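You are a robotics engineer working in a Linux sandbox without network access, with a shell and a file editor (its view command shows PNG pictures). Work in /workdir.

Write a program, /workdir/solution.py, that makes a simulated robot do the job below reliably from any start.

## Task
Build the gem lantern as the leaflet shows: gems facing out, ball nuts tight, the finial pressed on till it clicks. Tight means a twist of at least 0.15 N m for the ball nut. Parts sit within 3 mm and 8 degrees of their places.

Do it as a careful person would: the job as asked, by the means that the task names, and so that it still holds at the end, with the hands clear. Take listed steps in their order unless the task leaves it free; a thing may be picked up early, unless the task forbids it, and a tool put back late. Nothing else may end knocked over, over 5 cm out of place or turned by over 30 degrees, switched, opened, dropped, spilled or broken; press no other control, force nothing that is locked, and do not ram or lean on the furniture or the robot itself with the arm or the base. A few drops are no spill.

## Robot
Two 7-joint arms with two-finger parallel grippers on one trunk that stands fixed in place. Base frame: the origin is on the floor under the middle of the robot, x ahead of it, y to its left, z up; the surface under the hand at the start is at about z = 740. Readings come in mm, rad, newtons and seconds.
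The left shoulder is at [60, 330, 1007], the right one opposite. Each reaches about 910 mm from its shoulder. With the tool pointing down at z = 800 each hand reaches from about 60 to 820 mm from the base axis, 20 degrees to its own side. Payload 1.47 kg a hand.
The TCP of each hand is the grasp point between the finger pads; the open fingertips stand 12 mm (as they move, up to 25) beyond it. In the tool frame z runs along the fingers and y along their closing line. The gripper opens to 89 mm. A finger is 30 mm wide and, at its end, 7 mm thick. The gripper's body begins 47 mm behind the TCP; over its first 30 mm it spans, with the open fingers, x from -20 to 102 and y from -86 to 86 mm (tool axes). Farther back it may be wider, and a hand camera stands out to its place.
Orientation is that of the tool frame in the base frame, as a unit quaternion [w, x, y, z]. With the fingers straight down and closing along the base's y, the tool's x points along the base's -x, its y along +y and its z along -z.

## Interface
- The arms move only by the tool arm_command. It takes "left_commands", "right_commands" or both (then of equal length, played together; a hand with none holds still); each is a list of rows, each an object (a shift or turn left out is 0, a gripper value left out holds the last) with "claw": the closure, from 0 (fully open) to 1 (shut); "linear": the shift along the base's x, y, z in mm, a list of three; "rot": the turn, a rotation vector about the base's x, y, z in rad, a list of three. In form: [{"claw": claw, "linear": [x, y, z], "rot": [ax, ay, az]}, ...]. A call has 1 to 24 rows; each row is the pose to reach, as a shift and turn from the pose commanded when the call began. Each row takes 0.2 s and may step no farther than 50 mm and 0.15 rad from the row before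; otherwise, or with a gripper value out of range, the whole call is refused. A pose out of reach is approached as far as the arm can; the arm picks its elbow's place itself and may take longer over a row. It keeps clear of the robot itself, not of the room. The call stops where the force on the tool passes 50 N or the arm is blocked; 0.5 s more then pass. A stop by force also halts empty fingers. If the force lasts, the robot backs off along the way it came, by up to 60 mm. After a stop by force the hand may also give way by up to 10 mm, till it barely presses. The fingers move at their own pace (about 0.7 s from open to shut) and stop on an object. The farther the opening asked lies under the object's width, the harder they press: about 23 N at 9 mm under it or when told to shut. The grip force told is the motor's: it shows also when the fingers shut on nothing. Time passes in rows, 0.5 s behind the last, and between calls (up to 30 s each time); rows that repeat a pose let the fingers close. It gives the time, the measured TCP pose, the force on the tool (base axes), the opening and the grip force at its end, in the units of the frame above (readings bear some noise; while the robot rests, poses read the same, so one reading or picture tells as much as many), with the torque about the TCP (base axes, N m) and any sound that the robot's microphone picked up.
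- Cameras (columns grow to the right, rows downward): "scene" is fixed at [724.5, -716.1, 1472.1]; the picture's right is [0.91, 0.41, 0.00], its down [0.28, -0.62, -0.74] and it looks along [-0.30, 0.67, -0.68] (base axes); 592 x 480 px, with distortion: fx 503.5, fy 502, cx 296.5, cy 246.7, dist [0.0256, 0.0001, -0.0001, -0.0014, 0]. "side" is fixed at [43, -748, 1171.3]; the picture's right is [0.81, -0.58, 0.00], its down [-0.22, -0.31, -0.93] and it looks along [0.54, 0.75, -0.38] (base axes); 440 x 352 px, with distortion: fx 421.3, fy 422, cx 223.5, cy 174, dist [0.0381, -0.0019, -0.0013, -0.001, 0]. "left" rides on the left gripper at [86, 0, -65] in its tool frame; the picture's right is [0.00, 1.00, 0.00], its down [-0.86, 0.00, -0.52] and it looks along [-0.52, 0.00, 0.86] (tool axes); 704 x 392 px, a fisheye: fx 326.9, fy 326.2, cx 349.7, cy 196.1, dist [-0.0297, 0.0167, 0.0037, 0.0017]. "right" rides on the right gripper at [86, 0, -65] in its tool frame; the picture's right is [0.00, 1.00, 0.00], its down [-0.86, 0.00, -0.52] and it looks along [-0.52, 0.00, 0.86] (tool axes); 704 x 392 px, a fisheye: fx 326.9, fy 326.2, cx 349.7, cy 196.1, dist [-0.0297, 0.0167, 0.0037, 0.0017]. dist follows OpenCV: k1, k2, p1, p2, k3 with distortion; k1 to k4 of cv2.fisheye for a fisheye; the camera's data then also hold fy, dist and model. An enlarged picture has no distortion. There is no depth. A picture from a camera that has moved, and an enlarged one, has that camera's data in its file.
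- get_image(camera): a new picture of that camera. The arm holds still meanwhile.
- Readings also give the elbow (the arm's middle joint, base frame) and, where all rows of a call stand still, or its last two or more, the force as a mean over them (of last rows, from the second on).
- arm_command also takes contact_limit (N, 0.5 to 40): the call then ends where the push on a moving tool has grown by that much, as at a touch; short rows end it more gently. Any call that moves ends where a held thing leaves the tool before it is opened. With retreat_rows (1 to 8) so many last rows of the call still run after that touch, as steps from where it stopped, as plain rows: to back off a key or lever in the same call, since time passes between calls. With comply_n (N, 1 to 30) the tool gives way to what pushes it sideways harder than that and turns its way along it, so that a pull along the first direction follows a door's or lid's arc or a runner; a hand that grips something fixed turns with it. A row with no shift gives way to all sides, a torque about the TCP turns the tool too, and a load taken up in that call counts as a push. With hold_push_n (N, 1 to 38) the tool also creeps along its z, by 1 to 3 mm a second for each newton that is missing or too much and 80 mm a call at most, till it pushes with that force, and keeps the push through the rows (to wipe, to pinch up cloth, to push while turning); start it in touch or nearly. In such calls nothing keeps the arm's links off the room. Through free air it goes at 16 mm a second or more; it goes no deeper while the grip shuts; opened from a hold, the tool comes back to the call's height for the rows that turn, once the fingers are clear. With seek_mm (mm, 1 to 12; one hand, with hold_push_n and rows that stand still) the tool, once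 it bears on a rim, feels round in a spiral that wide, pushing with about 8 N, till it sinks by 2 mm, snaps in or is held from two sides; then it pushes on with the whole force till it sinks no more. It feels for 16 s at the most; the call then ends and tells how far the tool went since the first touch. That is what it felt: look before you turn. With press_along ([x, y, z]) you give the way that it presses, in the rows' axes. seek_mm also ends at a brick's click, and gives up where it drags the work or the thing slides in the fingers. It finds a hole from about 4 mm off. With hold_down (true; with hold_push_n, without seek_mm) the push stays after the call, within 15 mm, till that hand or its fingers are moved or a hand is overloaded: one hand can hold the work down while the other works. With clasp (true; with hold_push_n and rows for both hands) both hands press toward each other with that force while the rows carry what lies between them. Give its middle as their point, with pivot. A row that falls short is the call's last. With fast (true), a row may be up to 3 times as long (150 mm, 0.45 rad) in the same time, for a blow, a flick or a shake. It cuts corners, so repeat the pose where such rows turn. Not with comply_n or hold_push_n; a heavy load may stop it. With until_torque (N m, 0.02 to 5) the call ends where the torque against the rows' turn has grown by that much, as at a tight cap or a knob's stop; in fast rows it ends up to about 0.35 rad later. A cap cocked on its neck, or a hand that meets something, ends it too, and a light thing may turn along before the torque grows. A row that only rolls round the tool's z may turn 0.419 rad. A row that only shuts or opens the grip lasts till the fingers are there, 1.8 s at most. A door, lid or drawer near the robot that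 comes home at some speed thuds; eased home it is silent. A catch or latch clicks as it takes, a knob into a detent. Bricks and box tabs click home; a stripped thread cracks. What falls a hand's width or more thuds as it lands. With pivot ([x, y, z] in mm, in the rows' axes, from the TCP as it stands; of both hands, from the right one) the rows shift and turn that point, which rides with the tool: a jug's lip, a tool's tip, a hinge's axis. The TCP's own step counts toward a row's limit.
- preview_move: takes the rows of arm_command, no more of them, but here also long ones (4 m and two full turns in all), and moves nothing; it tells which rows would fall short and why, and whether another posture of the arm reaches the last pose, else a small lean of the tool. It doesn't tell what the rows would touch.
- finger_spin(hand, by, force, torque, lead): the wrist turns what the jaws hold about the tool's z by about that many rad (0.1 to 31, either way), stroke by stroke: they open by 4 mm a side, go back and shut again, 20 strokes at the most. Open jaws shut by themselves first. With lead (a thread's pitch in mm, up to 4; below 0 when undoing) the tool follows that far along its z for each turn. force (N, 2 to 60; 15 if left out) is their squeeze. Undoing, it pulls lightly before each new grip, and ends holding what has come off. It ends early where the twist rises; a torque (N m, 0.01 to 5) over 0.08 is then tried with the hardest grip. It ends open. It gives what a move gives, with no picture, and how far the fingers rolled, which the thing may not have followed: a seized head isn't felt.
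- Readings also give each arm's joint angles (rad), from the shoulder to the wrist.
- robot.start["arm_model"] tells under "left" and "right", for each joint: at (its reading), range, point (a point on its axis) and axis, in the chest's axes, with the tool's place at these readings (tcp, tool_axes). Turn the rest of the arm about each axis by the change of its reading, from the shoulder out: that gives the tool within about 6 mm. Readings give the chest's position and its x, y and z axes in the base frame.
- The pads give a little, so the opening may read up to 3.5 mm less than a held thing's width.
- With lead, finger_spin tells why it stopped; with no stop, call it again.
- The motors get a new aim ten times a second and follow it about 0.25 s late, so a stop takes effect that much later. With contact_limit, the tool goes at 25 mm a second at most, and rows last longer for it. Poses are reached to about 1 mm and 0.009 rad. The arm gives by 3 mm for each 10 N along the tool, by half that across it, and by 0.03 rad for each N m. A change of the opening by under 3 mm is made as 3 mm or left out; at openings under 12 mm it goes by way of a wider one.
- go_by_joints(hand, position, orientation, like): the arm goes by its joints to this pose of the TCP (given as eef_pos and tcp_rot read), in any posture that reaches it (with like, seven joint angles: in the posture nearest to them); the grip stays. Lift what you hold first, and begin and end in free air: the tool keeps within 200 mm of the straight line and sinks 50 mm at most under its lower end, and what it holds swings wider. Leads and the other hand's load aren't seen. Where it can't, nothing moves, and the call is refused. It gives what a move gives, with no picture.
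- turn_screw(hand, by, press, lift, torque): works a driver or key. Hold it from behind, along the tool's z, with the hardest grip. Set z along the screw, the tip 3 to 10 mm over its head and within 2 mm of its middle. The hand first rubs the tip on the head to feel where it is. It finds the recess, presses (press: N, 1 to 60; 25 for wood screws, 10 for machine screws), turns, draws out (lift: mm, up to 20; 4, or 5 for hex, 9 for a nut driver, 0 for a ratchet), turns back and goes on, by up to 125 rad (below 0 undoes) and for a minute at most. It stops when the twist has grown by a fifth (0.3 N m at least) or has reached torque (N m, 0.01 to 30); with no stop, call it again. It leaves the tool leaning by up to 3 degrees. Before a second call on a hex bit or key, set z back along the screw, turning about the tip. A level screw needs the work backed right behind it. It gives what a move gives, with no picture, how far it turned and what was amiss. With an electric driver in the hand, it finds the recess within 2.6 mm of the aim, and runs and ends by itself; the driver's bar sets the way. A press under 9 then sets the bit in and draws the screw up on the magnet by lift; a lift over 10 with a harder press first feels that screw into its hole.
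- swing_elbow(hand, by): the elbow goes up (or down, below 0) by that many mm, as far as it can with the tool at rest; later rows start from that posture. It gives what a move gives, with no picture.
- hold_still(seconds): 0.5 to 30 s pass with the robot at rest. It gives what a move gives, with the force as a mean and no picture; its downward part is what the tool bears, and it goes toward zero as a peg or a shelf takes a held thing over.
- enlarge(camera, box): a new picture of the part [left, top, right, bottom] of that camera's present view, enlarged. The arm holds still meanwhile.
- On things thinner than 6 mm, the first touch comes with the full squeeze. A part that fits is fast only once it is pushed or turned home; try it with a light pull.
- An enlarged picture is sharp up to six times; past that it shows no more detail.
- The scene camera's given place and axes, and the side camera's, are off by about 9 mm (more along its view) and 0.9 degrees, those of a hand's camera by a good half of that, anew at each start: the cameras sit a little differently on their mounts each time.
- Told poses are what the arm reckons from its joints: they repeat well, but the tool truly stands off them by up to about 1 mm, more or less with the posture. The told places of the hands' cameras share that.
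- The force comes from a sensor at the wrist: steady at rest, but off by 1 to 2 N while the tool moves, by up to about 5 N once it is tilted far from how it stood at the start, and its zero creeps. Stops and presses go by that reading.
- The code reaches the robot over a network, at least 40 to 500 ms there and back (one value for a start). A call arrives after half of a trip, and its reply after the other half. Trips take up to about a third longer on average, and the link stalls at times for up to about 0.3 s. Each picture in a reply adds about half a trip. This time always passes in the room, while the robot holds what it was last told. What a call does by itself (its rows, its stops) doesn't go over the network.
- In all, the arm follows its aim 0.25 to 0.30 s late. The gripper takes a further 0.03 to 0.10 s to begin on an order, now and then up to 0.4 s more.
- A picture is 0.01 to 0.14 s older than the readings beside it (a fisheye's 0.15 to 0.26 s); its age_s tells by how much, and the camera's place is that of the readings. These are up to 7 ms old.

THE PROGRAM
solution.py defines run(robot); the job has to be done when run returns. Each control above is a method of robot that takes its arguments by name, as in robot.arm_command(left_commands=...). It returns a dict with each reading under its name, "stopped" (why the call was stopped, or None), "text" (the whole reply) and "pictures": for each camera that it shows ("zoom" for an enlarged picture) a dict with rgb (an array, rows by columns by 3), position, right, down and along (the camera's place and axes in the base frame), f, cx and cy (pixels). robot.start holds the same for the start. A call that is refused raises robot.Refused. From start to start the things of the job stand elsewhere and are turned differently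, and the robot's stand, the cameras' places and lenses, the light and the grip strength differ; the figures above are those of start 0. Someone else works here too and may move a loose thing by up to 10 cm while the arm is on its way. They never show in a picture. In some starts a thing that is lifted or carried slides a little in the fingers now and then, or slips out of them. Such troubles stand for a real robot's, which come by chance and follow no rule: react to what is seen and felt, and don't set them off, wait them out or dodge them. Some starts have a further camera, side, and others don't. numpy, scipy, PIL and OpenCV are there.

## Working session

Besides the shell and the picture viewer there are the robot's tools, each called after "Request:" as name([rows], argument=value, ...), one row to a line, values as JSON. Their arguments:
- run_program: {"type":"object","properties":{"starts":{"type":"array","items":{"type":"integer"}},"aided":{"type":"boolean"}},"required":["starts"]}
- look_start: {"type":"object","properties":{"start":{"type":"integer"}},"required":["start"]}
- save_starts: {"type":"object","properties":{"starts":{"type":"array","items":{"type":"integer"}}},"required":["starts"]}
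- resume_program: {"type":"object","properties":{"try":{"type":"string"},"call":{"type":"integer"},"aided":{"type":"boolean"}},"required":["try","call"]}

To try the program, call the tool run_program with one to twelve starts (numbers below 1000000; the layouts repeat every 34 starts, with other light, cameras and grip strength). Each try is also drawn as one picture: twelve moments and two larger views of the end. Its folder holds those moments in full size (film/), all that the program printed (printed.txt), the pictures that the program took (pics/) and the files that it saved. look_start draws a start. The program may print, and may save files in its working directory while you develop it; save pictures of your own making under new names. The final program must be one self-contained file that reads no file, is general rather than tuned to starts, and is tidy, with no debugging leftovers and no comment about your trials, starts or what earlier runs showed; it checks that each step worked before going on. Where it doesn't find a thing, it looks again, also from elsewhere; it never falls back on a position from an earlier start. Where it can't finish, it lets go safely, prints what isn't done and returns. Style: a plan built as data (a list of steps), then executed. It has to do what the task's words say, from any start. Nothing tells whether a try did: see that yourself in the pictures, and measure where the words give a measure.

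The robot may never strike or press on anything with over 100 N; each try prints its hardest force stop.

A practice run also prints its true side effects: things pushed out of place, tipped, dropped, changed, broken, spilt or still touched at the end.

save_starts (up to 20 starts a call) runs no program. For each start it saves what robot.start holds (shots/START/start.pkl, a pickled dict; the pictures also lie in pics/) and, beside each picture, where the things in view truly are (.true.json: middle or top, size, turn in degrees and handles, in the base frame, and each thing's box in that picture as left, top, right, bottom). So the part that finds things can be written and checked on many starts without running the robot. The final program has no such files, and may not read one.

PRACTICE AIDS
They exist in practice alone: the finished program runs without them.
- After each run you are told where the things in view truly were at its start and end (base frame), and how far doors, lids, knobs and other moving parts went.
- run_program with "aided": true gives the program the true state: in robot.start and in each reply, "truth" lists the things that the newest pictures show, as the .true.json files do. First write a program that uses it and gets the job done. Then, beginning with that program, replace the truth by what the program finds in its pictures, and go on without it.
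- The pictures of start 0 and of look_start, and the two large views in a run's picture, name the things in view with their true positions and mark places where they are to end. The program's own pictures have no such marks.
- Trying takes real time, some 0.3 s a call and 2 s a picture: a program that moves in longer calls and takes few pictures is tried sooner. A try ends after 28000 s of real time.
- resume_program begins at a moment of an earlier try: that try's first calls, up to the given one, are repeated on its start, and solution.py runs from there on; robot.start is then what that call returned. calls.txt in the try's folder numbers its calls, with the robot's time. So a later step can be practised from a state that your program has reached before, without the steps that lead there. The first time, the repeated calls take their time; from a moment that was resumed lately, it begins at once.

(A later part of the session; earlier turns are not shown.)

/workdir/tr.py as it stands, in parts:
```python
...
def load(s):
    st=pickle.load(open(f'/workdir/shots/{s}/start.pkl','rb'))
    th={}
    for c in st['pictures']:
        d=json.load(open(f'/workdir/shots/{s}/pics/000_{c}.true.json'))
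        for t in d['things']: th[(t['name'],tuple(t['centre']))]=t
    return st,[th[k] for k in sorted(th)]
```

```bash
cd /workdir && ls -la . src tmp runs | head -120 && cat src/a_geom.py
```

```text
.:
total 56
drwxr-xr-x  8 agent agent 4096 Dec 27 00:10 .
drwxr-xr-x 22 root  root  4096 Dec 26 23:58 ..
-rw-r--r--  1 agent agent 1489 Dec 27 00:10 dbg.py
-rwxr-xr-x  1 agent agent  678 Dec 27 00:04 mont.py
drwxr-xr-x  2 agent agent 4096 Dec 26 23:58 pics
drwxr-xr-x 18 agent agent 4096 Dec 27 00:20 runs
drwxr-xr-x 36 agent agent 4096 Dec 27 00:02 shots
-rw-r--r--  1 agent agent 4238 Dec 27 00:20 solution.py
drwxr-xr-x  2 agent agent 4096 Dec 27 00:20 src
drwxr-xr-x  3 agent agent 4096 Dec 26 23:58 start0
drwxr-xr-x  3 agent agent 4096 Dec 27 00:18 tmp
-rw-r--r--  1 agent agent  327 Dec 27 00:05 tr.py

runs:
total 72
drwxr-xr-x 18 agent agent 4096 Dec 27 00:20 .
drwxr-xr-x  8 agent agent 4096 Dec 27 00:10 ..
drwxr-xr-x  4 agent agent 4096 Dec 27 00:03 003_start8
drwxr-xr-x  4 agent agent 4096 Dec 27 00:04 004_start8
drwxr-xr-x  4 agent agent 4096 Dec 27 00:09 005_start8
drwxr-xr-x  4 agent agent 4096 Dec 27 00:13 006_start8
drwxr-xr-x  4 agent agent 4096 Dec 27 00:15 007_start14
drwxr-xr-x  4 agent agent 4096 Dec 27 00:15 007_start3
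drwxr-xr-x  4 agent agent 4096 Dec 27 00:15 007_start5
drwxr-xr-x  4 agent agent 4096 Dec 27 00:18 008_start14
drwxr-xr-x  4 agent agent 4096 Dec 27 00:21 009_start41
drwxr-xr-x  4 agent agent 4096 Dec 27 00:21 009_start49
drwxr-xr-x  4 agent agent 4096 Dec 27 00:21 009_start55
drwxr-xr-x  4 agent agent 4096 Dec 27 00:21 009_start56
drwxr-xr-x  4 agent agent 4096 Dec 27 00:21 009_start57
drwxr-xr-x  4 agent agent 4096 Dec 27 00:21 009_start63
drwxr-xr-x  4 agent agent 4096 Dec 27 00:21 009_start64
drwxr-xr-x  4 agent agent 4096 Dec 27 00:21 009_start67

src:
total 48
drwxr-xr-x 2 agent agent  4096 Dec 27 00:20 .
drwxr-xr-x 8 agent agent  4096 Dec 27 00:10 ..
-rw-r--r-- 1 agent agent 11795 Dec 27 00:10 a_geom.py
-rw-r--r-- 1 agent agent  3520 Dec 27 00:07 devlib.py
-rw-r--r-- 1 agent agent  1483 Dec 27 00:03 e1.py
-rw-r--r-- 1 agent agent  2069 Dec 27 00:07 e2.py
-rw-r--r-- 1 agent agent  1446 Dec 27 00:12 e3.py
-rw-r--r-- 1 agent agent  1608 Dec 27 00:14 e4.py
-rw-r--r-- 1 agent agent   644 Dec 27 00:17 e5.py
-rw-r--r-- 1 agent agent   718 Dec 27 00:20 e6.py

tmp:
total 18212
drwxr-xr-x 3 agent agent    4096 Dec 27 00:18 .
drwxr-xr-x 8 agent agent    4096 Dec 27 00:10 ..
-rw-r--r-- 1 agent agent     829 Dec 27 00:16 M7.pkl
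-rw-r--r-- 1 agent agent     453 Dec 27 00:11 M8.pkl
-rw-r--r-- 1 agent agent 1829205 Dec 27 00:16 a.png
-rw-r--r-- 1 agent agent 2101726 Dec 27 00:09 b.png
-rw-r--r-- 1 agent agent    1439 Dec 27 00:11 c1.py
-rw-r--r-- 1 agent agent     372 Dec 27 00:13 c2.py
-rw-r--r-- 1 agent agent    2980 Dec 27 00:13 c3.py
-rw-r--r-- 1 agent agent    1088 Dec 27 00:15 c4.py
-rw-r--r-- 1 agent agent    2536 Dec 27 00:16 c5.py
-rw-r--r-- 1 agent agent     915 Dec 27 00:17 c6.py
-rw-r--r-- 1 agent agent    1072 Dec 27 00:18 c7.py
-rw-r--r-- 1 agent agent    1975 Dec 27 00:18 c8.py
-rw-r--r-- 1 agent agent 5124037 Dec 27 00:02 m0.png
-rw-r--r-- 1 agent agent 5310775 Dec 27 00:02 m1.png
-rw-r--r-- 1 agent agent 4219319 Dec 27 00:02 m2.png
drwxr-xr-x 2 agent agent    4096 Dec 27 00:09 v
"""Builds the gem lantern with two arms, by fitting models of its parts to pictures."""
import itertools
from dataclasses import dataclass, field

import cv2
import numpy as np
from scipy import ndimage
from scipy.spatial import ConvexHull
from scipy.spatial.transform import Rotation


# ---------------------------------------------------------------- frames (mm, degrees)

def shift(x=0.0, y=0.0, z=0.0):
    frame = np.eye(4)
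    frame[:3, 3] = x, y, z
    return frame


def turn(x=0.0, y=0.0, z=0.0):
    frame = np.eye(4)
    frame[:3, :3] = cv2.Rodrigues(np.radians([float(x), float(y), float(z)]))[0]
    return frame


def nudge(v):
    return shift(*v[:3]) @ turn(*v[3:6])


def inverse(frame):
    return np.linalg.inv(frame)


def apply(frame, points):
    return np.asarray(points, float) @ frame[:3, :3].T + frame[:3, 3]


def wrap(angle, period=360.0):
    return (angle + period / 2) % period - period / 2


def heading(v):
    return float(np.degrees(np.arctan2(v[1], v[0])))


def unit(degrees):
    return np.array([np.cos(np.radians(degrees)), np.sin(np.radians(degrees)), 0.0])


def norm(v):
    return np.linalg.norm(v, axis=-1)


def lean(frame):
    """The angle between a frame's z and the vertical."""
    return float(np.degrees(np.arccos(np.clip(frame[2, 2], -1, 1))))


# ---------------------------------------------------------------- shapes

class Convex:
    """A convex solid: its planes, and its edges with the two faces that meet at each."""

    def __init__(self, points, creases=True):
        points = np.asarray(points, float)
        hull = ConvexHull(points)
        self.corners = points[hull.vertices]
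        self.planes = np.unique(np.round(hull.equations, 5), axis=0)
        ends, faces = [], []
        for i, neighbours in enumerate(hull.neighbors):
            for k, j in enumerate(neighbours):
                if j > i and hull.equations[i, :3] @ hull.equations[j, :3] < 0.99999:
                    ends.append(points[np.delete(hull.simplices[i], k)])
                    faces.append(hull.equations[[i, j]])
        self.ends, self.faces = np.array(ends), np.array(faces)
        self.sharp = creases & (np.sum(self.faces[:, 0, :3] * self.faces[:, 1, :3], 1) < 0.5)

    def edges(self, eye):
        front = self.faces[..., :3] @ eye + self.faces[..., 3] > 0
        return self.ends[(front[:, 0] != front[:, 1]) | (front[:, 0] & self.sharp)]

    def hides(self, points, eye, grow):
        height = points @ self.planes[:, :3].T + self.planes[:, 3] - grow
        slope = (eye - points) @ self.planes[:, :3].T
        at = -height / np.where(np.abs(slope) < 1e-9, 1e-9, slope)
        enter = np.where(slope < 0, at, 0).max(1)
        return np.maximum(enter, 0) < np.where(slope >= 0, at, 1).min(1)


class Shape:
    """Convex solids, with wires for further lines on them such as the rims of holes."""

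    def __init__(self, solids, wires=()):
        self.solids = list(solids)
        self.wires = [np.stack([w, np.roll(w, 1, 0)], 1) for w in wires]
        self.corners = np.vstack([s.corners for s in self.solids])
        self.middle = (self.corners.min(0) + self.corners.max(0)) / 2

    def hides(self, points, eye, grow=-0.05):
        hidden = np.zeros(len(points), bool)
        for solid in self.solids:
            hidden |= solid.hides(points, eye, grow)
        return hidden

    def outline(self, eye, count=400):
        """Evenly spread points on the lines that show from the eye, and the lines' directions."""
        ends = np.vstack([s.edges(eye) for s in self.solids] + self.wires)
        length = norm(ends[:, 1] - ends[:, 0])
        total = np.cumsum(length)
        at = (np.arange(count) + 0.5) * total[-1] / count
        k = np.searchsorted(total, at)
        along = (ends[k, 1] - ends[k, 0]) / length[k, None]
        points = ends[k, 1] - along * (total[k] - at)[:, None]
        shown = ~self.hides(points, eye)
        return points[shown], along[shown]


def circle(radius, z, x=0.0, y=0.0, sides=24, phase=0.0):
    a = np.radians(phase + np.arange(sides) * 360 / sides)
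    return np.column_stack([x + radius * np.cos(a), y + radius * np.sin(a), np.full(sides, z, float)])


def square(half, z, x=0.0, y=0.0):
    return circle(half * 2 ** 0.5, z, x, y, 4, 45)


def block(xs, ys, zs, creases=True):
    return Convex(list(itertools.product(xs, ys, zs)), creases)


def lathe(profile, x=0.0, y=0.0, sides=24, phase=0.0, creases=True):
    return Convex(np.vstack([circle(r, z, x, y, sides, phase) for r, z in profile]), creases)


# ---------------------------------------------------------------- pictures

class View:
    """A picture without distortion, and the frame of its camera."""

    def __init__(self, picture, mount=None):
        self.rgb = np.ascontiguousarray(picture["rgb"])
        self.f, self.centre = picture["f"], np.array([picture["cx"], picture["cy"]]) - PIXEL_ORIGIN
        self.told = shift(*picture["position"])
        axes = np.column_stack([picture[k] for k in ("right", "down", "along")])
        self.told[:3, :3] = Rotation.from_matrix(axes).as_matrix()
        self.frame = self.told if mount is None else self.told @ mount
        self.size = np.array(self.rgb.shape[1::-1])
        self.tensors = {}

    def pixels(self, points):
        """Where points, given in the camera's frame, lie in the picture."""
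        return self.centre + self.f * points[..., :2] / np.maximum(points[..., 2:], 1e-3)

    def project(self, points):
        return self.pixels(apply(inverse(self.frame), points))

    def inside(self, pixels, margin=0.0):
        return np.all((pixels >= margin) & (pixels <= self.size - 1 - margin), -1)

    def onto(self, pixels, z):
        """Where the rays through pixels meet the level z."""
        flat = (np.asarray(pixels, float) - self.centre) / self.f
        rays = np.concatenate([flat, np.ones_like(flat[..., :1])], -1) @ self.frame[:3, :3].T
        return self.frame[:3, 3] + rays * (z - self.frame[2, 3]) / rays[..., 2:]

    def contrast(self, pixels, normals, blur, shade):
        """The step of colour across the normals; shade weighs the step of brightness."""
        if (blur, shade) not in self.tensors:
            smooth = cv2.GaussianBlur(self.rgb.astype(np.float32), (0, 0), blur) + 6
            level = cv2.GaussianBlur(smooth, (0, 0), 2 * blur + 2)
            slopes = []
            for dx, dy in ((1, 0), (0, 1)):
                slope = cv2.Sobel(smooth, cv2.CV_32F, dx, dy, scale=(blur + 1) * 2.5 / 8) / level
                slopes.append(slope - (1 - shade) * slope.mean(2, keepdims=True))
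            gx, gy = slopes
            self.tensors[blur, shade] = np.dstack([(gx * gx).sum(2), (gx * gy).sum(2), (gy * gy).sum(2)])
        at = pixels.astype(np.float32)
        t = cv2.remap(self.tensors[blur, shade], at[..., 0], at[..., 1], cv2.INTER_LINEAR)
        nx, ny = normals[..., 0], normals[..., 1]
        across = t[..., 0] * nx * nx + 2 * t[..., 1] * nx * ny + t[..., 2] * ny * ny
        along = t[..., 0] + t[..., 2] - across
        return np.sqrt(np.maximum(across - 2 * along, 0))


PIXEL_ORIGIN = 0.5


@dataclass
class Sighting:
    """A shape in a view. Parameters give its frame (place) and, if it is fitted too, the camera's."""
    view: View
    shape: Shape
    place: callable
    cover: list = field(default_factory=list)
    camera: callable = None
    shade: float = 0.25
    count: int = 400

    def to_camera(self, x):
        return inverse(self.camera(x) if self.camera else self.view.frame) @ self.place(x)

    def sample(self, x):
        """The outline's points that nothing covers, their pixels, normals and pixels per mm."""
        frame = self.to_camera(x)
        eye = inverse(frame)[:3, 3]
        points, along = self.shape.outline(eye, self.count)
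        for shape, where in self.cover:
            into = inverse(where) @ self.place(x)
            shown = ~shape.hides(apply(into, points), apply(into, eye), 0.8)
            points, along = points[shown], along[shown]
        seen = apply(frame, points)
        pixels = self.view.pixels(seen)
        tangent = self.view.pixels(apply(frame, points + 0.1 * along)) - pixels
        scale = self.view.f / np.maximum(seen[:, 2], 1)
        keep = self.view.inside(pixels, 5) & (norm(tangent) > 0.015 * scale)
        normals = np.column_stack([tangent[:, 1], -tangent[:, 0]])[keep] / norm(tangent[keep])[:, None]
        return points[keep], pixels[keep], normals, scale[keep]

    def slopes(self, x, points):
        """How the points' pixels move with each parameter."""
        here = self.view.pixels(apply(self.to_camera(x), points))
        return np.stack([(self.view.pixels(apply(self.to_camera(x + step), points)) - here) / 0.01
                         for step in 0.01 * np.eye(len(x))], -1)


def search(sightings, x, spans, steps):
    """The parameters, on a grid around x, that put most of the outlines on steps of colour."""
    x = np.array(x, float)
    axes = [np.arange(-round(a / s), round(a / s) + 1) * s for a, s in zip(spans, steps)]
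    near = np.array(list(itertools.product(*axes[:2])))
    near = np.hstack([near, np.zeros((len(near), len(x) - 2))])
    best = (-1.0, x)
    for rest in itertools.product(*axes[2:]):
        centre = x + np.concatenate([[0, 0], rest])
        score, count = np.zeros(len(near)), 1
        for sighting in sightings:
            points, pixels, normals, scale = (a[::2] for a in sighting.sample(centre))
            if len(points):
                moved = pixels + np.einsum("pij,hj->hpi", sighting.slopes(centre, points), near)
                blur = float(np.clip(round(0.5 * steps[0] * scale.mean()), 1, 6))
                step = sighting.view.contrast(moved, normals, blur, sighting.shade)
                score += (step / (step + 0.12)).sum(1)
                count += len(points)
        if score.max() / count > best[0]:
            best = (score.max() / count, centre + near[score.argmax()])
    return best[1]


def fit(sightings, x, spread, reaches=(1.6, 1.0, 0.6, 0.4, 0.4)):
    """Draws the outlines onto the nearest steps of colour; also tells the share that found one."""
    x = np.array(x, float)
    prior, share = x.copy(), 0.0
    for reach in reaches:
        normal = np.diag(1 / np.square(np.asarray(spread, float)))
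        pull = normal @ (prior - x)
        met, count = 0, 0
        for sighting in sightings:
            points, pixels, normals, scale = sighting.sample(x)
            if not len(points):
                continue
            width = max(reach * scale.mean(), 2.0)
            offsets = np.linspace(-1.5, 1.5, 2 * int(2 * width) + 3) * width
            line = pixels[:, None] + offsets[:, None] * normals[:, None]
            step = sighting.view.contrast(line, normals[:, None], 1.2, sighting.shade)
            left, mid, right = step[:, :-2], step[:, 1:-1], step[:, 2:]
            worth = (mid > left) * (mid >= right) * mid / (mid + 0.15) * np.exp(-0.5 * (offsets[1:-1] / width) ** 2)
            k = worth.argmax(1)
            a, b, c = (m[np.arange(len(k)), k] for m in (left, mid, right))
            miss = offsets[k + 1] + (offsets[1] - offsets[0]) * 0.5 * (c - a) / np.maximum(2 * b - a - c, 1e-6)
            found = (worth.max(1) > 0) & (b > 0.035)
            miss = np.where(found, miss, 0)
            weight = found * b / (b + 0.1) / (1 + (2 * miss / width) ** 2) / (0.5 * scale) ** 2
            rows = np.einsum("pi,pij->pj", normals, sighting.slopes(x, points))
            normal += rows.T @ (rows * weight[:, None])
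            pull += rows.T @ (weight * miss)
            met += np.sum(found & (np.abs(miss) < np.maximum(0.45 * scale, 1.2)))
            count += len(points)
        x += np.linalg.solve(normal, pull)
        share = met / max(count, 30)
    return x, share
```

```bash
cd /workdir && cat src/devlib.py src/e6.py tr.py mont.py dbg.py tmp/c8.py tmp/c3.py
```

```text
import numpy as np, cv2, time, pickle, os
from scipy.spatial.transform import Rotation as Rot

def qR(q): return Rot.from_quat([q[1],q[2],q[3],q[0]]).as_matrix()
DOWN=np.array([[-1.,0,0],[0,1,0],[0,0,-1]])
def Rz(a): return Rot.from_rotvec([0,0,np.radians(a)]).as_matrix()
def Ry(a): return Rot.from_rotvec([0,np.radians(a),0]).as_matrix()
def down(yaw=0,pitch=0): return Rz(yaw)@Ry(pitch)@DOWN
class Dev:
    def __init__(s,robot,yaw=None):
        s.r=robot; s.st=dict(robot.start); s.log=[]; s.yaw=yaw or {'left':0.,'right':0.}
    def upd(s,r):
        s.st.update({k:v for k,v in r.items() if k!='pictures'}); return r
    def pose(s,h): return np.array(s.st[h+'_eef_pos']),qR(s.st[h+'_tcp_rot'])
    def ang(s,h):
        R=s.pose(h)[1]; y=np.degrees(np.arctan2(-R[0,1],R[1,1])); y=s.yaw[h]+(y-s.yaw[h]+180)%360-180
        M=Rz(-y)@R@DOWN.T
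        return y,np.degrees(np.arctan2(M[0,2],M[0,0]))
    def move(s,h,p=None,yaw=None,pitch=None,claw=None,step=40,**kw):
        for _ in range(6):
            p0,R0=s.pose(h); y0,t0=s.ang(h)
            d=np.zeros(3) if p is None else np.array(p,float)-p0
            dy=0 if yaw is None else yaw-y0; dt=0 if pitch is None else pitch-t0
            n=int(max(1,np.ceil(np.linalg.norm(d)/step),np.ceil(np.hypot(dy,dt)/8)))
            m=min(n,20)
            rows=[{"linear":(d*f).tolist(),"rot":Rot.from_matrix(down(y0+dy*f,t0+dt*f)@down(y0,t0).T).as_rotvec().tolist()} for f in (np.arange(m)+1)/n]
            if claw is not None:
                for r in rows: r["claw"]=claw
            r=s.upd(s.r.arm_command(**{h+"_commands":rows},**kw))
            s.yaw[h]=y0+dy*m/n; s.yaw[h]=s.ang(h)[0]
            if r["stopped"]: print("STOP",r["stopped"])
            if n<=20 or r["stopped"]: break
        if p is not None and not kw and np.linalg.norm(s.pose(h)[0]-p)>3: print('short',h,p,s.pose(h)[0],s.ang(h),r['text'].split('\n')[-4:])
        return r
    def grip(s,h,c):
        return s.upd(s.r.arm_command(**{h+"_commands":[{"claw":c}]}))
    def rec(s,tag,h,p):
        s.log.append(dict(tag=tag,hand=h,pic=p,st={k:v for k,v in s.st.items() if k not in('pictures','arm_model','text')})); return p
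    def pic(s,c,tag=''): return s.rec(tag,c,s.r.get_image(camera=c)["pictures"][c])
    def zoom(s,c,box,tag=''): return s.rec(tag,c,s.r.enlarge(camera=c,box=[float(b) for b in box])["pictures"]["zoom"])
    def save(s): pickle.dump(s.log,open('log.pkl','wb'))
    def campose(s,h):
        p,R=s.pose(h)
        a=np.array([-0.517,0,0.856]); rt=np.array([0,1.,0]); dn=np.cross(a,rt)
        return p+R@np.array([86,0,-65.]), R@np.array([rt,dn,a]).T
    def pix(s,h,X):
        c,Rc=s.campose(h); v=Rc.T@(np.array(X)-c)
        th=np.arctan2(np.hypot(v[0],v[1]),v[2]); k=[-0.0297,0.0167,0.0037,0.0017]
        td=th*(1+k[0]*th**2+k[1]*th**4+k[2]*th**6+k[3]*th**8)
        return np.array([349.7,196.1])+326.9*td*v[:2]/max(np.hypot(v[0],v[1]),1e-9)
    def zoomat(s,h,X,half,tag=''):
        u=s.pix(h,X); c,_=s.campose(h); r=327*half/np.linalg.norm(np.array(X)-c)
        return s.zoom(h,[max(0,u[0]-r),max(0,u[1]-r),min(704,u[0]+r),min(392,u[1]+r)],tag)
    def lookat(s,h,X,dist,yaw=0,pitch=0,up=0):
        R=down(yaw,pitch); t=np.radians(31.1-up); a=R@np.array([-np.sin(t),0,np.cos(t)])
        return s.move(h,np.array(X)-a*dist-R@np.array([86,0,-65.]),yaw,pitch)
    def show(s,h,tag=''):
        print(tag,s.st['t'],s.st[h+'_eef_pos'],np.round(s.ang(h),1),'F',s.st[h+'_ft_force'],'T',s.st[h+'_torque'],'w',s.st[h+'_gripper_width'],s.st[h+'_grasp_force'])
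def run(robot):
    d=Dev(robot)
    d.log.append(dict(tag='truth',hand='',th=robot.start['truth']))
    d.move('right',[330,-420,1050],-60)
    for h,sg,spots in (('left',1,((480,420),(700,400),(680,130),(430,130))),('right',-1,((430,-90),(680,-110),(700,-380),(450,-400)))):
        for i,(x,y) in enumerate(spots):
            R=down(sg*180,15)
            d.move(h,np.array([x,y,1120.])-R@[86,0,-65],sg*180,15); d.upd(robot.hold_still(seconds=0.5))
            d.zoom(h,[120,20,584,260],'survey')
            if i==1:
                for w in (0.8,0):
                    d.grip(h,w); d.zoomat(h,d.pose(h)[0]+d.pose(h)[1][:,2]*8,65 if w==0 else 42,'fing')
        d.move(h,[300,430*sg,1050],sg*120,0)
    d.save()
import json,pickle,numpy as np
def load(s):
    st=pickle.load(open(f'/workdir/shots/{s}/start.pkl','rb'))
    th={}
    for c in st['pictures']:
        d=json.load(open(f'/workdir/shots/{s}/pics/000_{c}.true.json'))
        for t in d['things']: th[(t['name'],tuple(t['centre']))]=t
    return st,[th[k] for k in sorted(th)]
#!/usr/bin/env python3
import cv2,sys,numpy as np,os
# usage: mont.py out cols cell files...
out,cols,cell=sys.argv[1],int(sys.argv[2]),int(sys.argv[3]); ims=[]
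for f in sys.argv[4:]:
    im=cv2.imread(f); s=cell/max(im.shape[:2]); im=cv2.resize(im,None,fx=s,fy=s,interpolation=cv2.INTER_AREA if s<1 else cv2.INTER_CUBIC)
    cv2.putText(im,os.path.basename(f)[:-4],(4,16),0,0.55,(0,255,255),1); ims.append(im)
rows=[]
for i in range(0,len(ims),cols):
    r=ims[i:i+cols]; H=max(m.shape[0] for m in r); row=np.zeros((H,cols*cell,3),np.uint8)
    for j,m in enumerate(r): row[:m.shape[0],j*cell:j*cell+m.shape[1]]=m[:,:cell]
    rows.append(row)
cv2.imwrite(out,np.vstack(rows))
import cv2,numpy as np
def overlay(sights,x,name=None):
    ims={}
    for s in sights:
        im=ims.setdefault(id(s.view),s.view.rgb[...,::-1].copy())
        for p in s.sample(x)[1]:
            cv2.circle(im,(int(round(p[0]*16)),int(round(p[1]*16))),12,(0,0,255),-1,cv2.LINE_AA,4)
    ims=list(ims.values())
    if name: sheet(ims,name)
    return ims
def sheet(ims,name,cols=3,cell=660):
    out=[]
    for m in ims:
        s=cell/max(m.shape[:2]); r=cv2.resize(m,None,fx=s,fy=s,interpolation=cv2.INTER_AREA if s<1 else cv2.INTER_CUBIC)
        if r.ndim==2: r=cv2.cvtColor(r,cv2.COLOR_GRAY2BGR)
        c=np.zeros((cell,cell,3),np.uint8); c[:r.shape[0],:r.shape[1]]=r[:cell,:cell]; out.append(c)
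    cols=min(cols,len(out))
    while len(out)%cols: out.append(np.zeros_like(out[0]))
    cv2.imwrite(name,np.vstack([np.hstack(out[i:i+cols]) for i in range(0,len(out),cols)]))
def ortho(v,frame,half,res=None,grid=10,n=660):
    g=np.linspace(-half,half,n); X,Y=np.meshgrid(g,-g)
    P=np.stack([X,Y,0*X],-1)@frame[:3,:3].T+frame[:3,3]
    u=v.project(P).astype(np.float32)
    im=cv2.remap(v.rgb[...,::-1].copy(),u[...,0],u[...,1],cv2.INTER_CUBIC)
    if grid:
        o=im.copy()
        for k in range(-int(half//grid),int(half//grid)+1):
            p=int(round((k*grid+half)/(2*half)*(n-1)))
            cv2.line(o,(p,0),(p,n),(255,255,0) if k else (0,0,255),1); cv2.line(o,(0,p),(n,p),(255,255,0) if k else (0,0,255),1)
        im=cv2.addWeighted(im,0.7,o,0.3,0)
    return im
import sys; sys.path[:0]=['/workdir','/workdir/src']
from a_geom import *; import a_geom
import pickle
np.set_printoptions(precision=2,suppress=True,linewidth=160)
TOP=Shape([block([-57,57],[-57,57],[0,5])],[circle(3.3,5,a,b,12) for a in(-44,44) for b in(-44,44)])
def tool(st,h):
    q=st[h+'_tcp_rot']; T=shift(*st[h+'_eef_pos']); T[:3,:3]=Rotation.from_quat([*q[1:],q[0]]).as_matrix(); return T
NOM=shift(86.27,0,-64.38)@turn(y=-31.14)@turn(z=90)
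def tip(w): return np.sqrt(55**2-(w/2-9.035)**2)-30.04
def fingers(w):
    t=tip(w); S=[]
    for s in(-1,1):
        y=lambda a,b:[s*(w/2+a),s*(w/2+b)]
        def rb(hx,ys,z0,z1,c): return Convex([(x,yy,z) for yy in ys for x,z in((-hx,z0),(hx,z0),(-hx,z1-c),(hx,z1-c),(-hx+c,z1),(hx-c,z1))],False)
        S+=[rb(14.5,y(.1,2.5),t-36,t-1.15,1),rb(15.25,y(1.9,7.5),t-36,t,1.1),block([-8.4,8.4],y(5,13.9),[t-36,t-12],False)]
    return Shape(S)
if __name__=='__main__':
 for mode in ('cam','eef'):
  for s in (5,3,14):
   L=pickle.load(open(f'runs/007_start{s}/log.pkl','rb'))
   t=[t for t in L[0]['th'] if t['name']=='lantern top'][0]
   for hand in('left','right'):
    S=[]
    for e in L:
        if e['hand']==hand and e['tag']=='top':
            v=View(e['pic']); T=v.told if mode=='cam' else tool(e['st'],hand)@NOM
            S.append(Sighting(v,TOP,lambda x:shift(*x[6:9])@turn(z=x[9]),camera=lambda x,T=T:T@nudge(x),shade=0.5))
    x=np.array([0,0,0,0,0,0,*t['centre'][:2],740,t['yaw']])
    x,sh=fit(S,x,[5,5,5,1,1,1,5,5,5,5],reaches=(8,8,6,5,4,3,2,2,1.5,1,1,.6,.4,.4))
    r=np.array([fit([q],x,[1e-4]*6+[5]*4)[0][6:]-x[6:] for q in S])
    F=[Sighting(View(e['pic']),fingers(e['st'][hand+'_gripper_width']),lambda x:np.eye(4),camera=lambda x:NOM@nudge(x),shade=1) for e in L if e['hand']==hand and e['tag']=='fing']
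    y,_=fit(F,x[:6],[3,3,3,1e-3,1e-3,1e-3]); z,_=fit(F,x[:6],[3,3,3,1,1,1],reaches=(1.6,1,.6,.4,.4,.3))
    print(mode,s,hand,x,round(sh,2),'rms',r.std(0)[:3],'fing',(y-x[:6])[:3],(z-x[:6])[3:])
import sys; sys.path[:0]=['/workdir','/workdir/src']
from a_geom import *; from dbg import *
import pickle
np.set_printoptions(precision=2,suppress=True,linewidth=160)
L=pickle.load(open('runs/005_start8/log.pkl','rb')); L2=pickle.load(open('runs/006_start8/log.pkl','rb')); M=pickle.load(open('tmp/M8.pkl','rb'))
def VS(tag,LL=None): return [View(e['pic'],nudge(M[e['hand']])) for e in (LL or L+L2) if e['tag']==tag]
def score(S,x,blur):
    t=0;n=0
    for s in S:
        _,p,nr,_=s.sample(x); c=s.view.contrast(p[None],nr[None],blur,s.shade); t+=(c/(c+0.3)).sum(); n+=len(p)
    return t/n
def tune(name,build,d,views,places,x,spread,shade=0.25,steps=(1,.5,.5,.25,.12)):
    d=np.array(d,float)
    mk=lambda d:[Sighting(v,sh,p,shade=shade) for sh in [build(d)] for v,p in zip(views,places)]
    for st in steps:
        x,share=fit(mk(d),x,spread,reaches=(2,1,.6) if st==1 else (1,.5))
        blur=4. if st>=1 else 2.5 if st>=.5 else 1.2
        best=score(mk(d),x,blur)
        for i in range(len(d)):
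            for sg in(1,-1):
                for _ in range(3):
                    e=d.copy(); e[i]+=sg*st
                    try: s=score(mk(e),x,blur)
                    except Exception: break
                    if s>best: best,d=s,e
                    else: break
    x,share=fit(mk(d),x,spread)
    print(name,d,x,round(share,2)); return overlay(mk(d),x)
if __name__=='__main__':
    ims=[]
    P=lambda x:shift(*x[:3])@turn(z=x[3])
    fin=lambda d:Shape([lathe([(d[0],0),(d[0],d[1])],sides=8,phase=22.5),lathe([(d[0],d[1]),(d[2],d[3]),(d[2],d[4]),(d[5],d[6])],sides=8,phase=22.5)])
    v=VS('finial',L2); PF=lambda x:shift(*x[:3])@turn(z=x[3])@turn(y=90+x[4])@shift(z=-19)
    S=[Sighting(w,fin([7,9,10.5,15,23,1,38]),PF) for w in v[::2]]
    x=search(S,[428,-277,749.5,0,0],[6,6,0,180,0],[1,1,1,10,1]); print(x)
    ims+=tune('finial',fin,[7,9,10.5,15,23,1,38],v,[PF]*8,x,[5,5,5,10,3])[:2]
    nut=lambda d:Shape([lathe([(d[0],0),(d[0],d[1])],sides=12),lathe([(d[0],d[1]),(d[2],d[3]),(d[2],d[4]),(d[5],d[6]),(d[7],d[8])],sides=12)])
    v=VS('nut'); ims+=tune('nut',nut,[7,4,11.5,8,17.5,8,22.5,3,25],v,[P]*4+[lambda x:P(x[4:])@shift(z=x[2])],[460,-177,740,154,594,-253,0,-27],[3,3,1,20,3,3,.2,20])[3:]
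    dome=lambda d:Shape([lathe([(d[0],0),(d[0],d[1])]),lathe([(d[2],d[1]),(d[3],d[4]),(d[5],d[6]),(d[7],d[8]),(d[9],d[10]),(3,d[11])]),lathe([(d[12],34),(d[12],d[13]),(d[14],d[15])],sides=12)])
    v=VS('dome'); ims+=tune('dome',dome,[23,6,27,28,13,25,22,19,29,10,34,35,3,42,2,44],v,[P]*3,[730,-199,740,0],[3,3,.3,.1])[1:]
    can=lambda d:Shape([lathe([(d[0],0),(d[0],d[1]),(d[2],d[3])]),lathe([(2,d[3]),(d[4],d[5]),(.7,d[6])],sides=12)])
    v=VS('candle'); ims+=tune('candle',can,[17.5,56,16,58,4,64,77],v,[P]*3,[755,-269,740,0],[3,3,.3,.1])[2:]
    hol=lambda d:Shape([lathe([(d[0],0),(d[0],d[1])])],[circle(d[2],d[1])])
    v=VS('holder'); ims+=tune('holder',hol,[22,32,19.5],v,[P]*3,[655,-106,740,0],[3,3,.3,.1])[:1]
    sheet(ims,'tmp/a.png',4,500)
```

```bash
cd /workdir && ls runs/009_start41 runs/009_start41/pics runs/006_start8/pics && python3 -c "
import pickle
for r in ('005_start8','006_start8'):
    L=pickle.load(open(f'runs/{r}/log.pkl','rb'))
    print(r,[(i,e['tag'],e['hand']) for i,e in enumerate(L)])
st=pickle.load(open('shots/8/start.pkl','rb'))
print(st.keys()); print(st['arm_model']); print(st['text'])
"; ./mont.py tmp/a.png 4 500 runs/009_start41/pics/*zoom*.png
```

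```text
runs/006_start8/pics:
000_left.json
000_left.png
000_right.json
000_right.png
000_scene.json
000_scene.png
000_side.json
000_side.png
003_zoom.json
003_zoom.png
006_zoom.json
006_zoom.png
008_zoom.json
008_zoom.png
011_zoom.json
011_zoom.png
013_zoom.json
013_zoom.png
016_zoom.json
016_zoom.png
018_zoom.json
018_zoom.png
021_zoom.json
021_zoom.png
027_zoom.json
027_zoom.png
029_zoom.json
029_zoom.png
031_zoom.json
031_zoom.png
034_zoom.json
034_zoom.png
040_zoom.json
040_zoom.png
041_zoom.json
041_zoom.png
051_left.json
051_left.png
054_left.json
054_left.png
057_left.json
057_left.png
061_left.json
061_left.png

runs/009_start41:
calls.txt
film
film.png
log.pkl
pics
printed.txt
solution.py

runs/009_start41/pics:
000_left.json
000_left.png
000_right.json
000_right.png
000_scene.json
000_scene.png
000_side.json
000_side.png
006_zoom.json
006_zoom.png
010_zoom.json
010_zoom.png
012_zoom.json
012_zoom.png
015_zoom.json
015_zoom.png
018_zoom.json
018_zoom.png
022_zoom.json
022_zoom.png
027_zoom.json
027_zoom.png
031_zoom.json
031_zoom.png
033_zoom.json
033_zoom.png
035_zoom.json
035_zoom.png
039_zoom.json
039_zoom.png
042_zoom.json
042_zoom.png
005_start8 [(0, 'fing', 'left'), (1, 'fing', 'left'), (2, 'fing', 'left'), (3, 'fing', 'left'), (4, 'fing', 'left'), (5, 'fing', 'left'), (6, 'fing', 'left'), (7, 'fing', 'left'), (8, 'base', 'left'), (9, 'base', 'left'), (10, 'base', 'left'), (11, 'base', 'left'), (12, 'base', 'left'), (13, 'base', 'left'), (14, 'base', 'left'), (15, 'base', 'left'), (16, 'base', 'left'), (17, 'top', 'left'), (18, 'top', 'left'), (19, 'top', 'left'), (20, 'post', 'left'), (21, 'posttop', 'left'), (22, 'postrack', 'left'), (23, 'post', 'left'), (24, 'posttop', 'left'), (25, 'postrack', 'left'), (26, 'post', 'left'), (27, 'posttop', 'left'), (28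, 'postrack', 'left'), (29, 'panes', 'left'), (30, 'panes', 'left'), (31, 'panes', 'left'), (32, 'hand', 'scene'), (33, 'hand', 'side'), (34, 'top', 'right'), (35, 'top', 'right'), (36, 'top', 'right'), (37, 'top', 'right'), (38, 'top', 'right'), (39, 'top', 'right'), (40, 'fing', 'right'), (41, 'fing', 'right'), (42, 'fing', 'right'), (43, 'fing', 'right'), (44, 'nut', 'right'), (45, 'nut', 'right'), (46, 'nut', 'right'), (47, 'nut', 'right'), (48, 'finial', 'right'), (49, 'finial', 'right'), (50, 'finial', 'right'), (51, 'finial', 'right'), (52, 'finial', 'right'), (53, 'holder', 'right'), (54, 'holder', 'right'), (55, 'dome', 'right'), (56, 'dome', 'right'), (57, 'candle', 'right'), (58, 'candle', 'right')]
006_start8 [(0, 'finial', 'right'), (1, 'finial', 'right'), (2, 'finial', 'right'), (3, 'finial', 'right'), (4, 'finial', 'right'), (5, 'finial', 'right'), (6, 'finial', 'right'), (7, 'finial', 'right'), (8, 'nut', 'right'), (9, 'dome', 'right'), (10, 'candle', 'right'), (11, 'holder', 'right'), (12, 'top', 'right'), (13, 'base', 'right'), (14, 'ring', 'left'), (15, 'ring', 'left'), (16, 'ring', 'left'), (17, 'ring', 'left')]
dict_keys(['stopped', 'text', 't', 'left_eef_pos', 'left_tcp_rot', 'left_ft_force', 'left_torque', 'left_gripper_width', 'left_grasp_force', 'left_joint angles', 'left_elbow', 'right_eef_pos', 'right_tcp_rot', 'right_ft_force', 'right_torque', 'right_gripper_width', 'right_grasp_force', 'right_joint angles', 'right_elbow', 'chest position', 'chest axes', 'pictures', 'arm_model'])
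{'left': {'at': [1.19468, -0.49393, -0.91525, 2.06211, -0.39008, 1.40918, -2.73423], 'range': [[-3.05433, 3.05433], [-2.02458, 2.05949], [-3.05433, 3.05433], [-0.05236, 3.15905], [-3.05433, 3.05433], [-1.65806, 3.10669], [-3.05433, 3.05433]], 'point': [[60.0, 330.0, 0.0], [60.0, 330.0, 0.0], [9.0, 459.2, 258.0], [58.0, 448.3, 273.2], [390.6, 336.7, 288.9], [390.6, 336.7, 288.9], [460.4, 306.6, 191.9]], 'axis': [[0.0, 0.0, -1.0], [0.9301, 0.3673, 0.0], [0.1741, -0.4409, -0.8805], [0.3105, 0.8731, -0.3758], [-0.9061, 0.3914, 0.1607], [0.3965, 0.918, -0.0005], [0.0, 0.0006, 1.0]], 'slides': [False, False, False, False, False, False, False], 'tcp': [460.4, 306.5, 42.1], 'tool_axes': [[-1.0, 0.0003, 0.0], [0.0003, 1.0, -0.0006], [0.0, -0.0006, -1.0]]}, 'right': {'at': [0.5236, 0.01065, 0.06737, 1.90293, -0.0007, 1.22801, -2.5501], 'range': [[-3.05433, 3.05433], [-2.02458, 2.05949], [-3.05433, 3.05433], [-0.05236, 3.15905], [-3.05433, 3.05433], [-1.65806, 3.10669], [-3.05433, 3.05433]], 'point': [[60.0, -330.0, 0.0], [60.0, -330.0, 0.0], [62.7, -328.4, 293.0], [106.3, -299.2, 292.4], [395.8, -104.9, 250.3], [395.8, -104.9, 250.3], [458.9, -62.6, 153.4]], 'axis': [[0.0, 0.0, 1.0], [-0.5, 0.866, 0.0], [0.0092, 0.0053, 0.9999], [-0.5571, 0.8304, 0.0007], [0.782, 0.5249, -0.336], [-0.5573, 0.8303, 0.0], [0.0001, 0.0001, -1.0]], 'slides': [False, False, False, False, False, False, False], 'tcp': [458.9, -62.6, 3.6], 'tool_axes': [[-1.0, 0.0003, -0.0001], [0.0003, 1.0, 0.0001], [0.0001, 0.0001, -1.0]]}}
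t: 0.0
left_eef_pos: [460.4, 306.5, 1049.1]
left_tcp_rot: [0.0, 0.0, 1.0, 0.0]
left_ft_force: [0.0, 0.0, 0.0]
left_torque: [0.0, 0.0, 0.0]
left_gripper_width: 88.9
left_grasp_force: 0.1
left_joint angles: [1.194, -0.494, -0.915, 2.063, -0.391, 1.408, -2.735]
left_elbow: [58.1, 448.0, 1280.0]
right_eef_pos: [459.0, -62.9, 1010.8]
right_tcp_rot: [0.0, 0.0, 1.0, 0.0]
right_ft_force: [0.0, 0.0, 0.0]
right_torque: [0.0, 0.0, 0.0]
right_gripper_width: 88.9
right_grasp_force: 0.0
right_joint angles: [0.524, 0.01, 0.068, 1.902, 0.0, 1.229, -2.55]
right_elbow: [106.1, -298.9, 1299.0]
chest position: [0.2, 0.1, 1007.0]
chest axes: [[1.0, -0.0002, 0.0], [0.0002, 1.0, 0.0], [0.0, 0.0, 1.0]]
```

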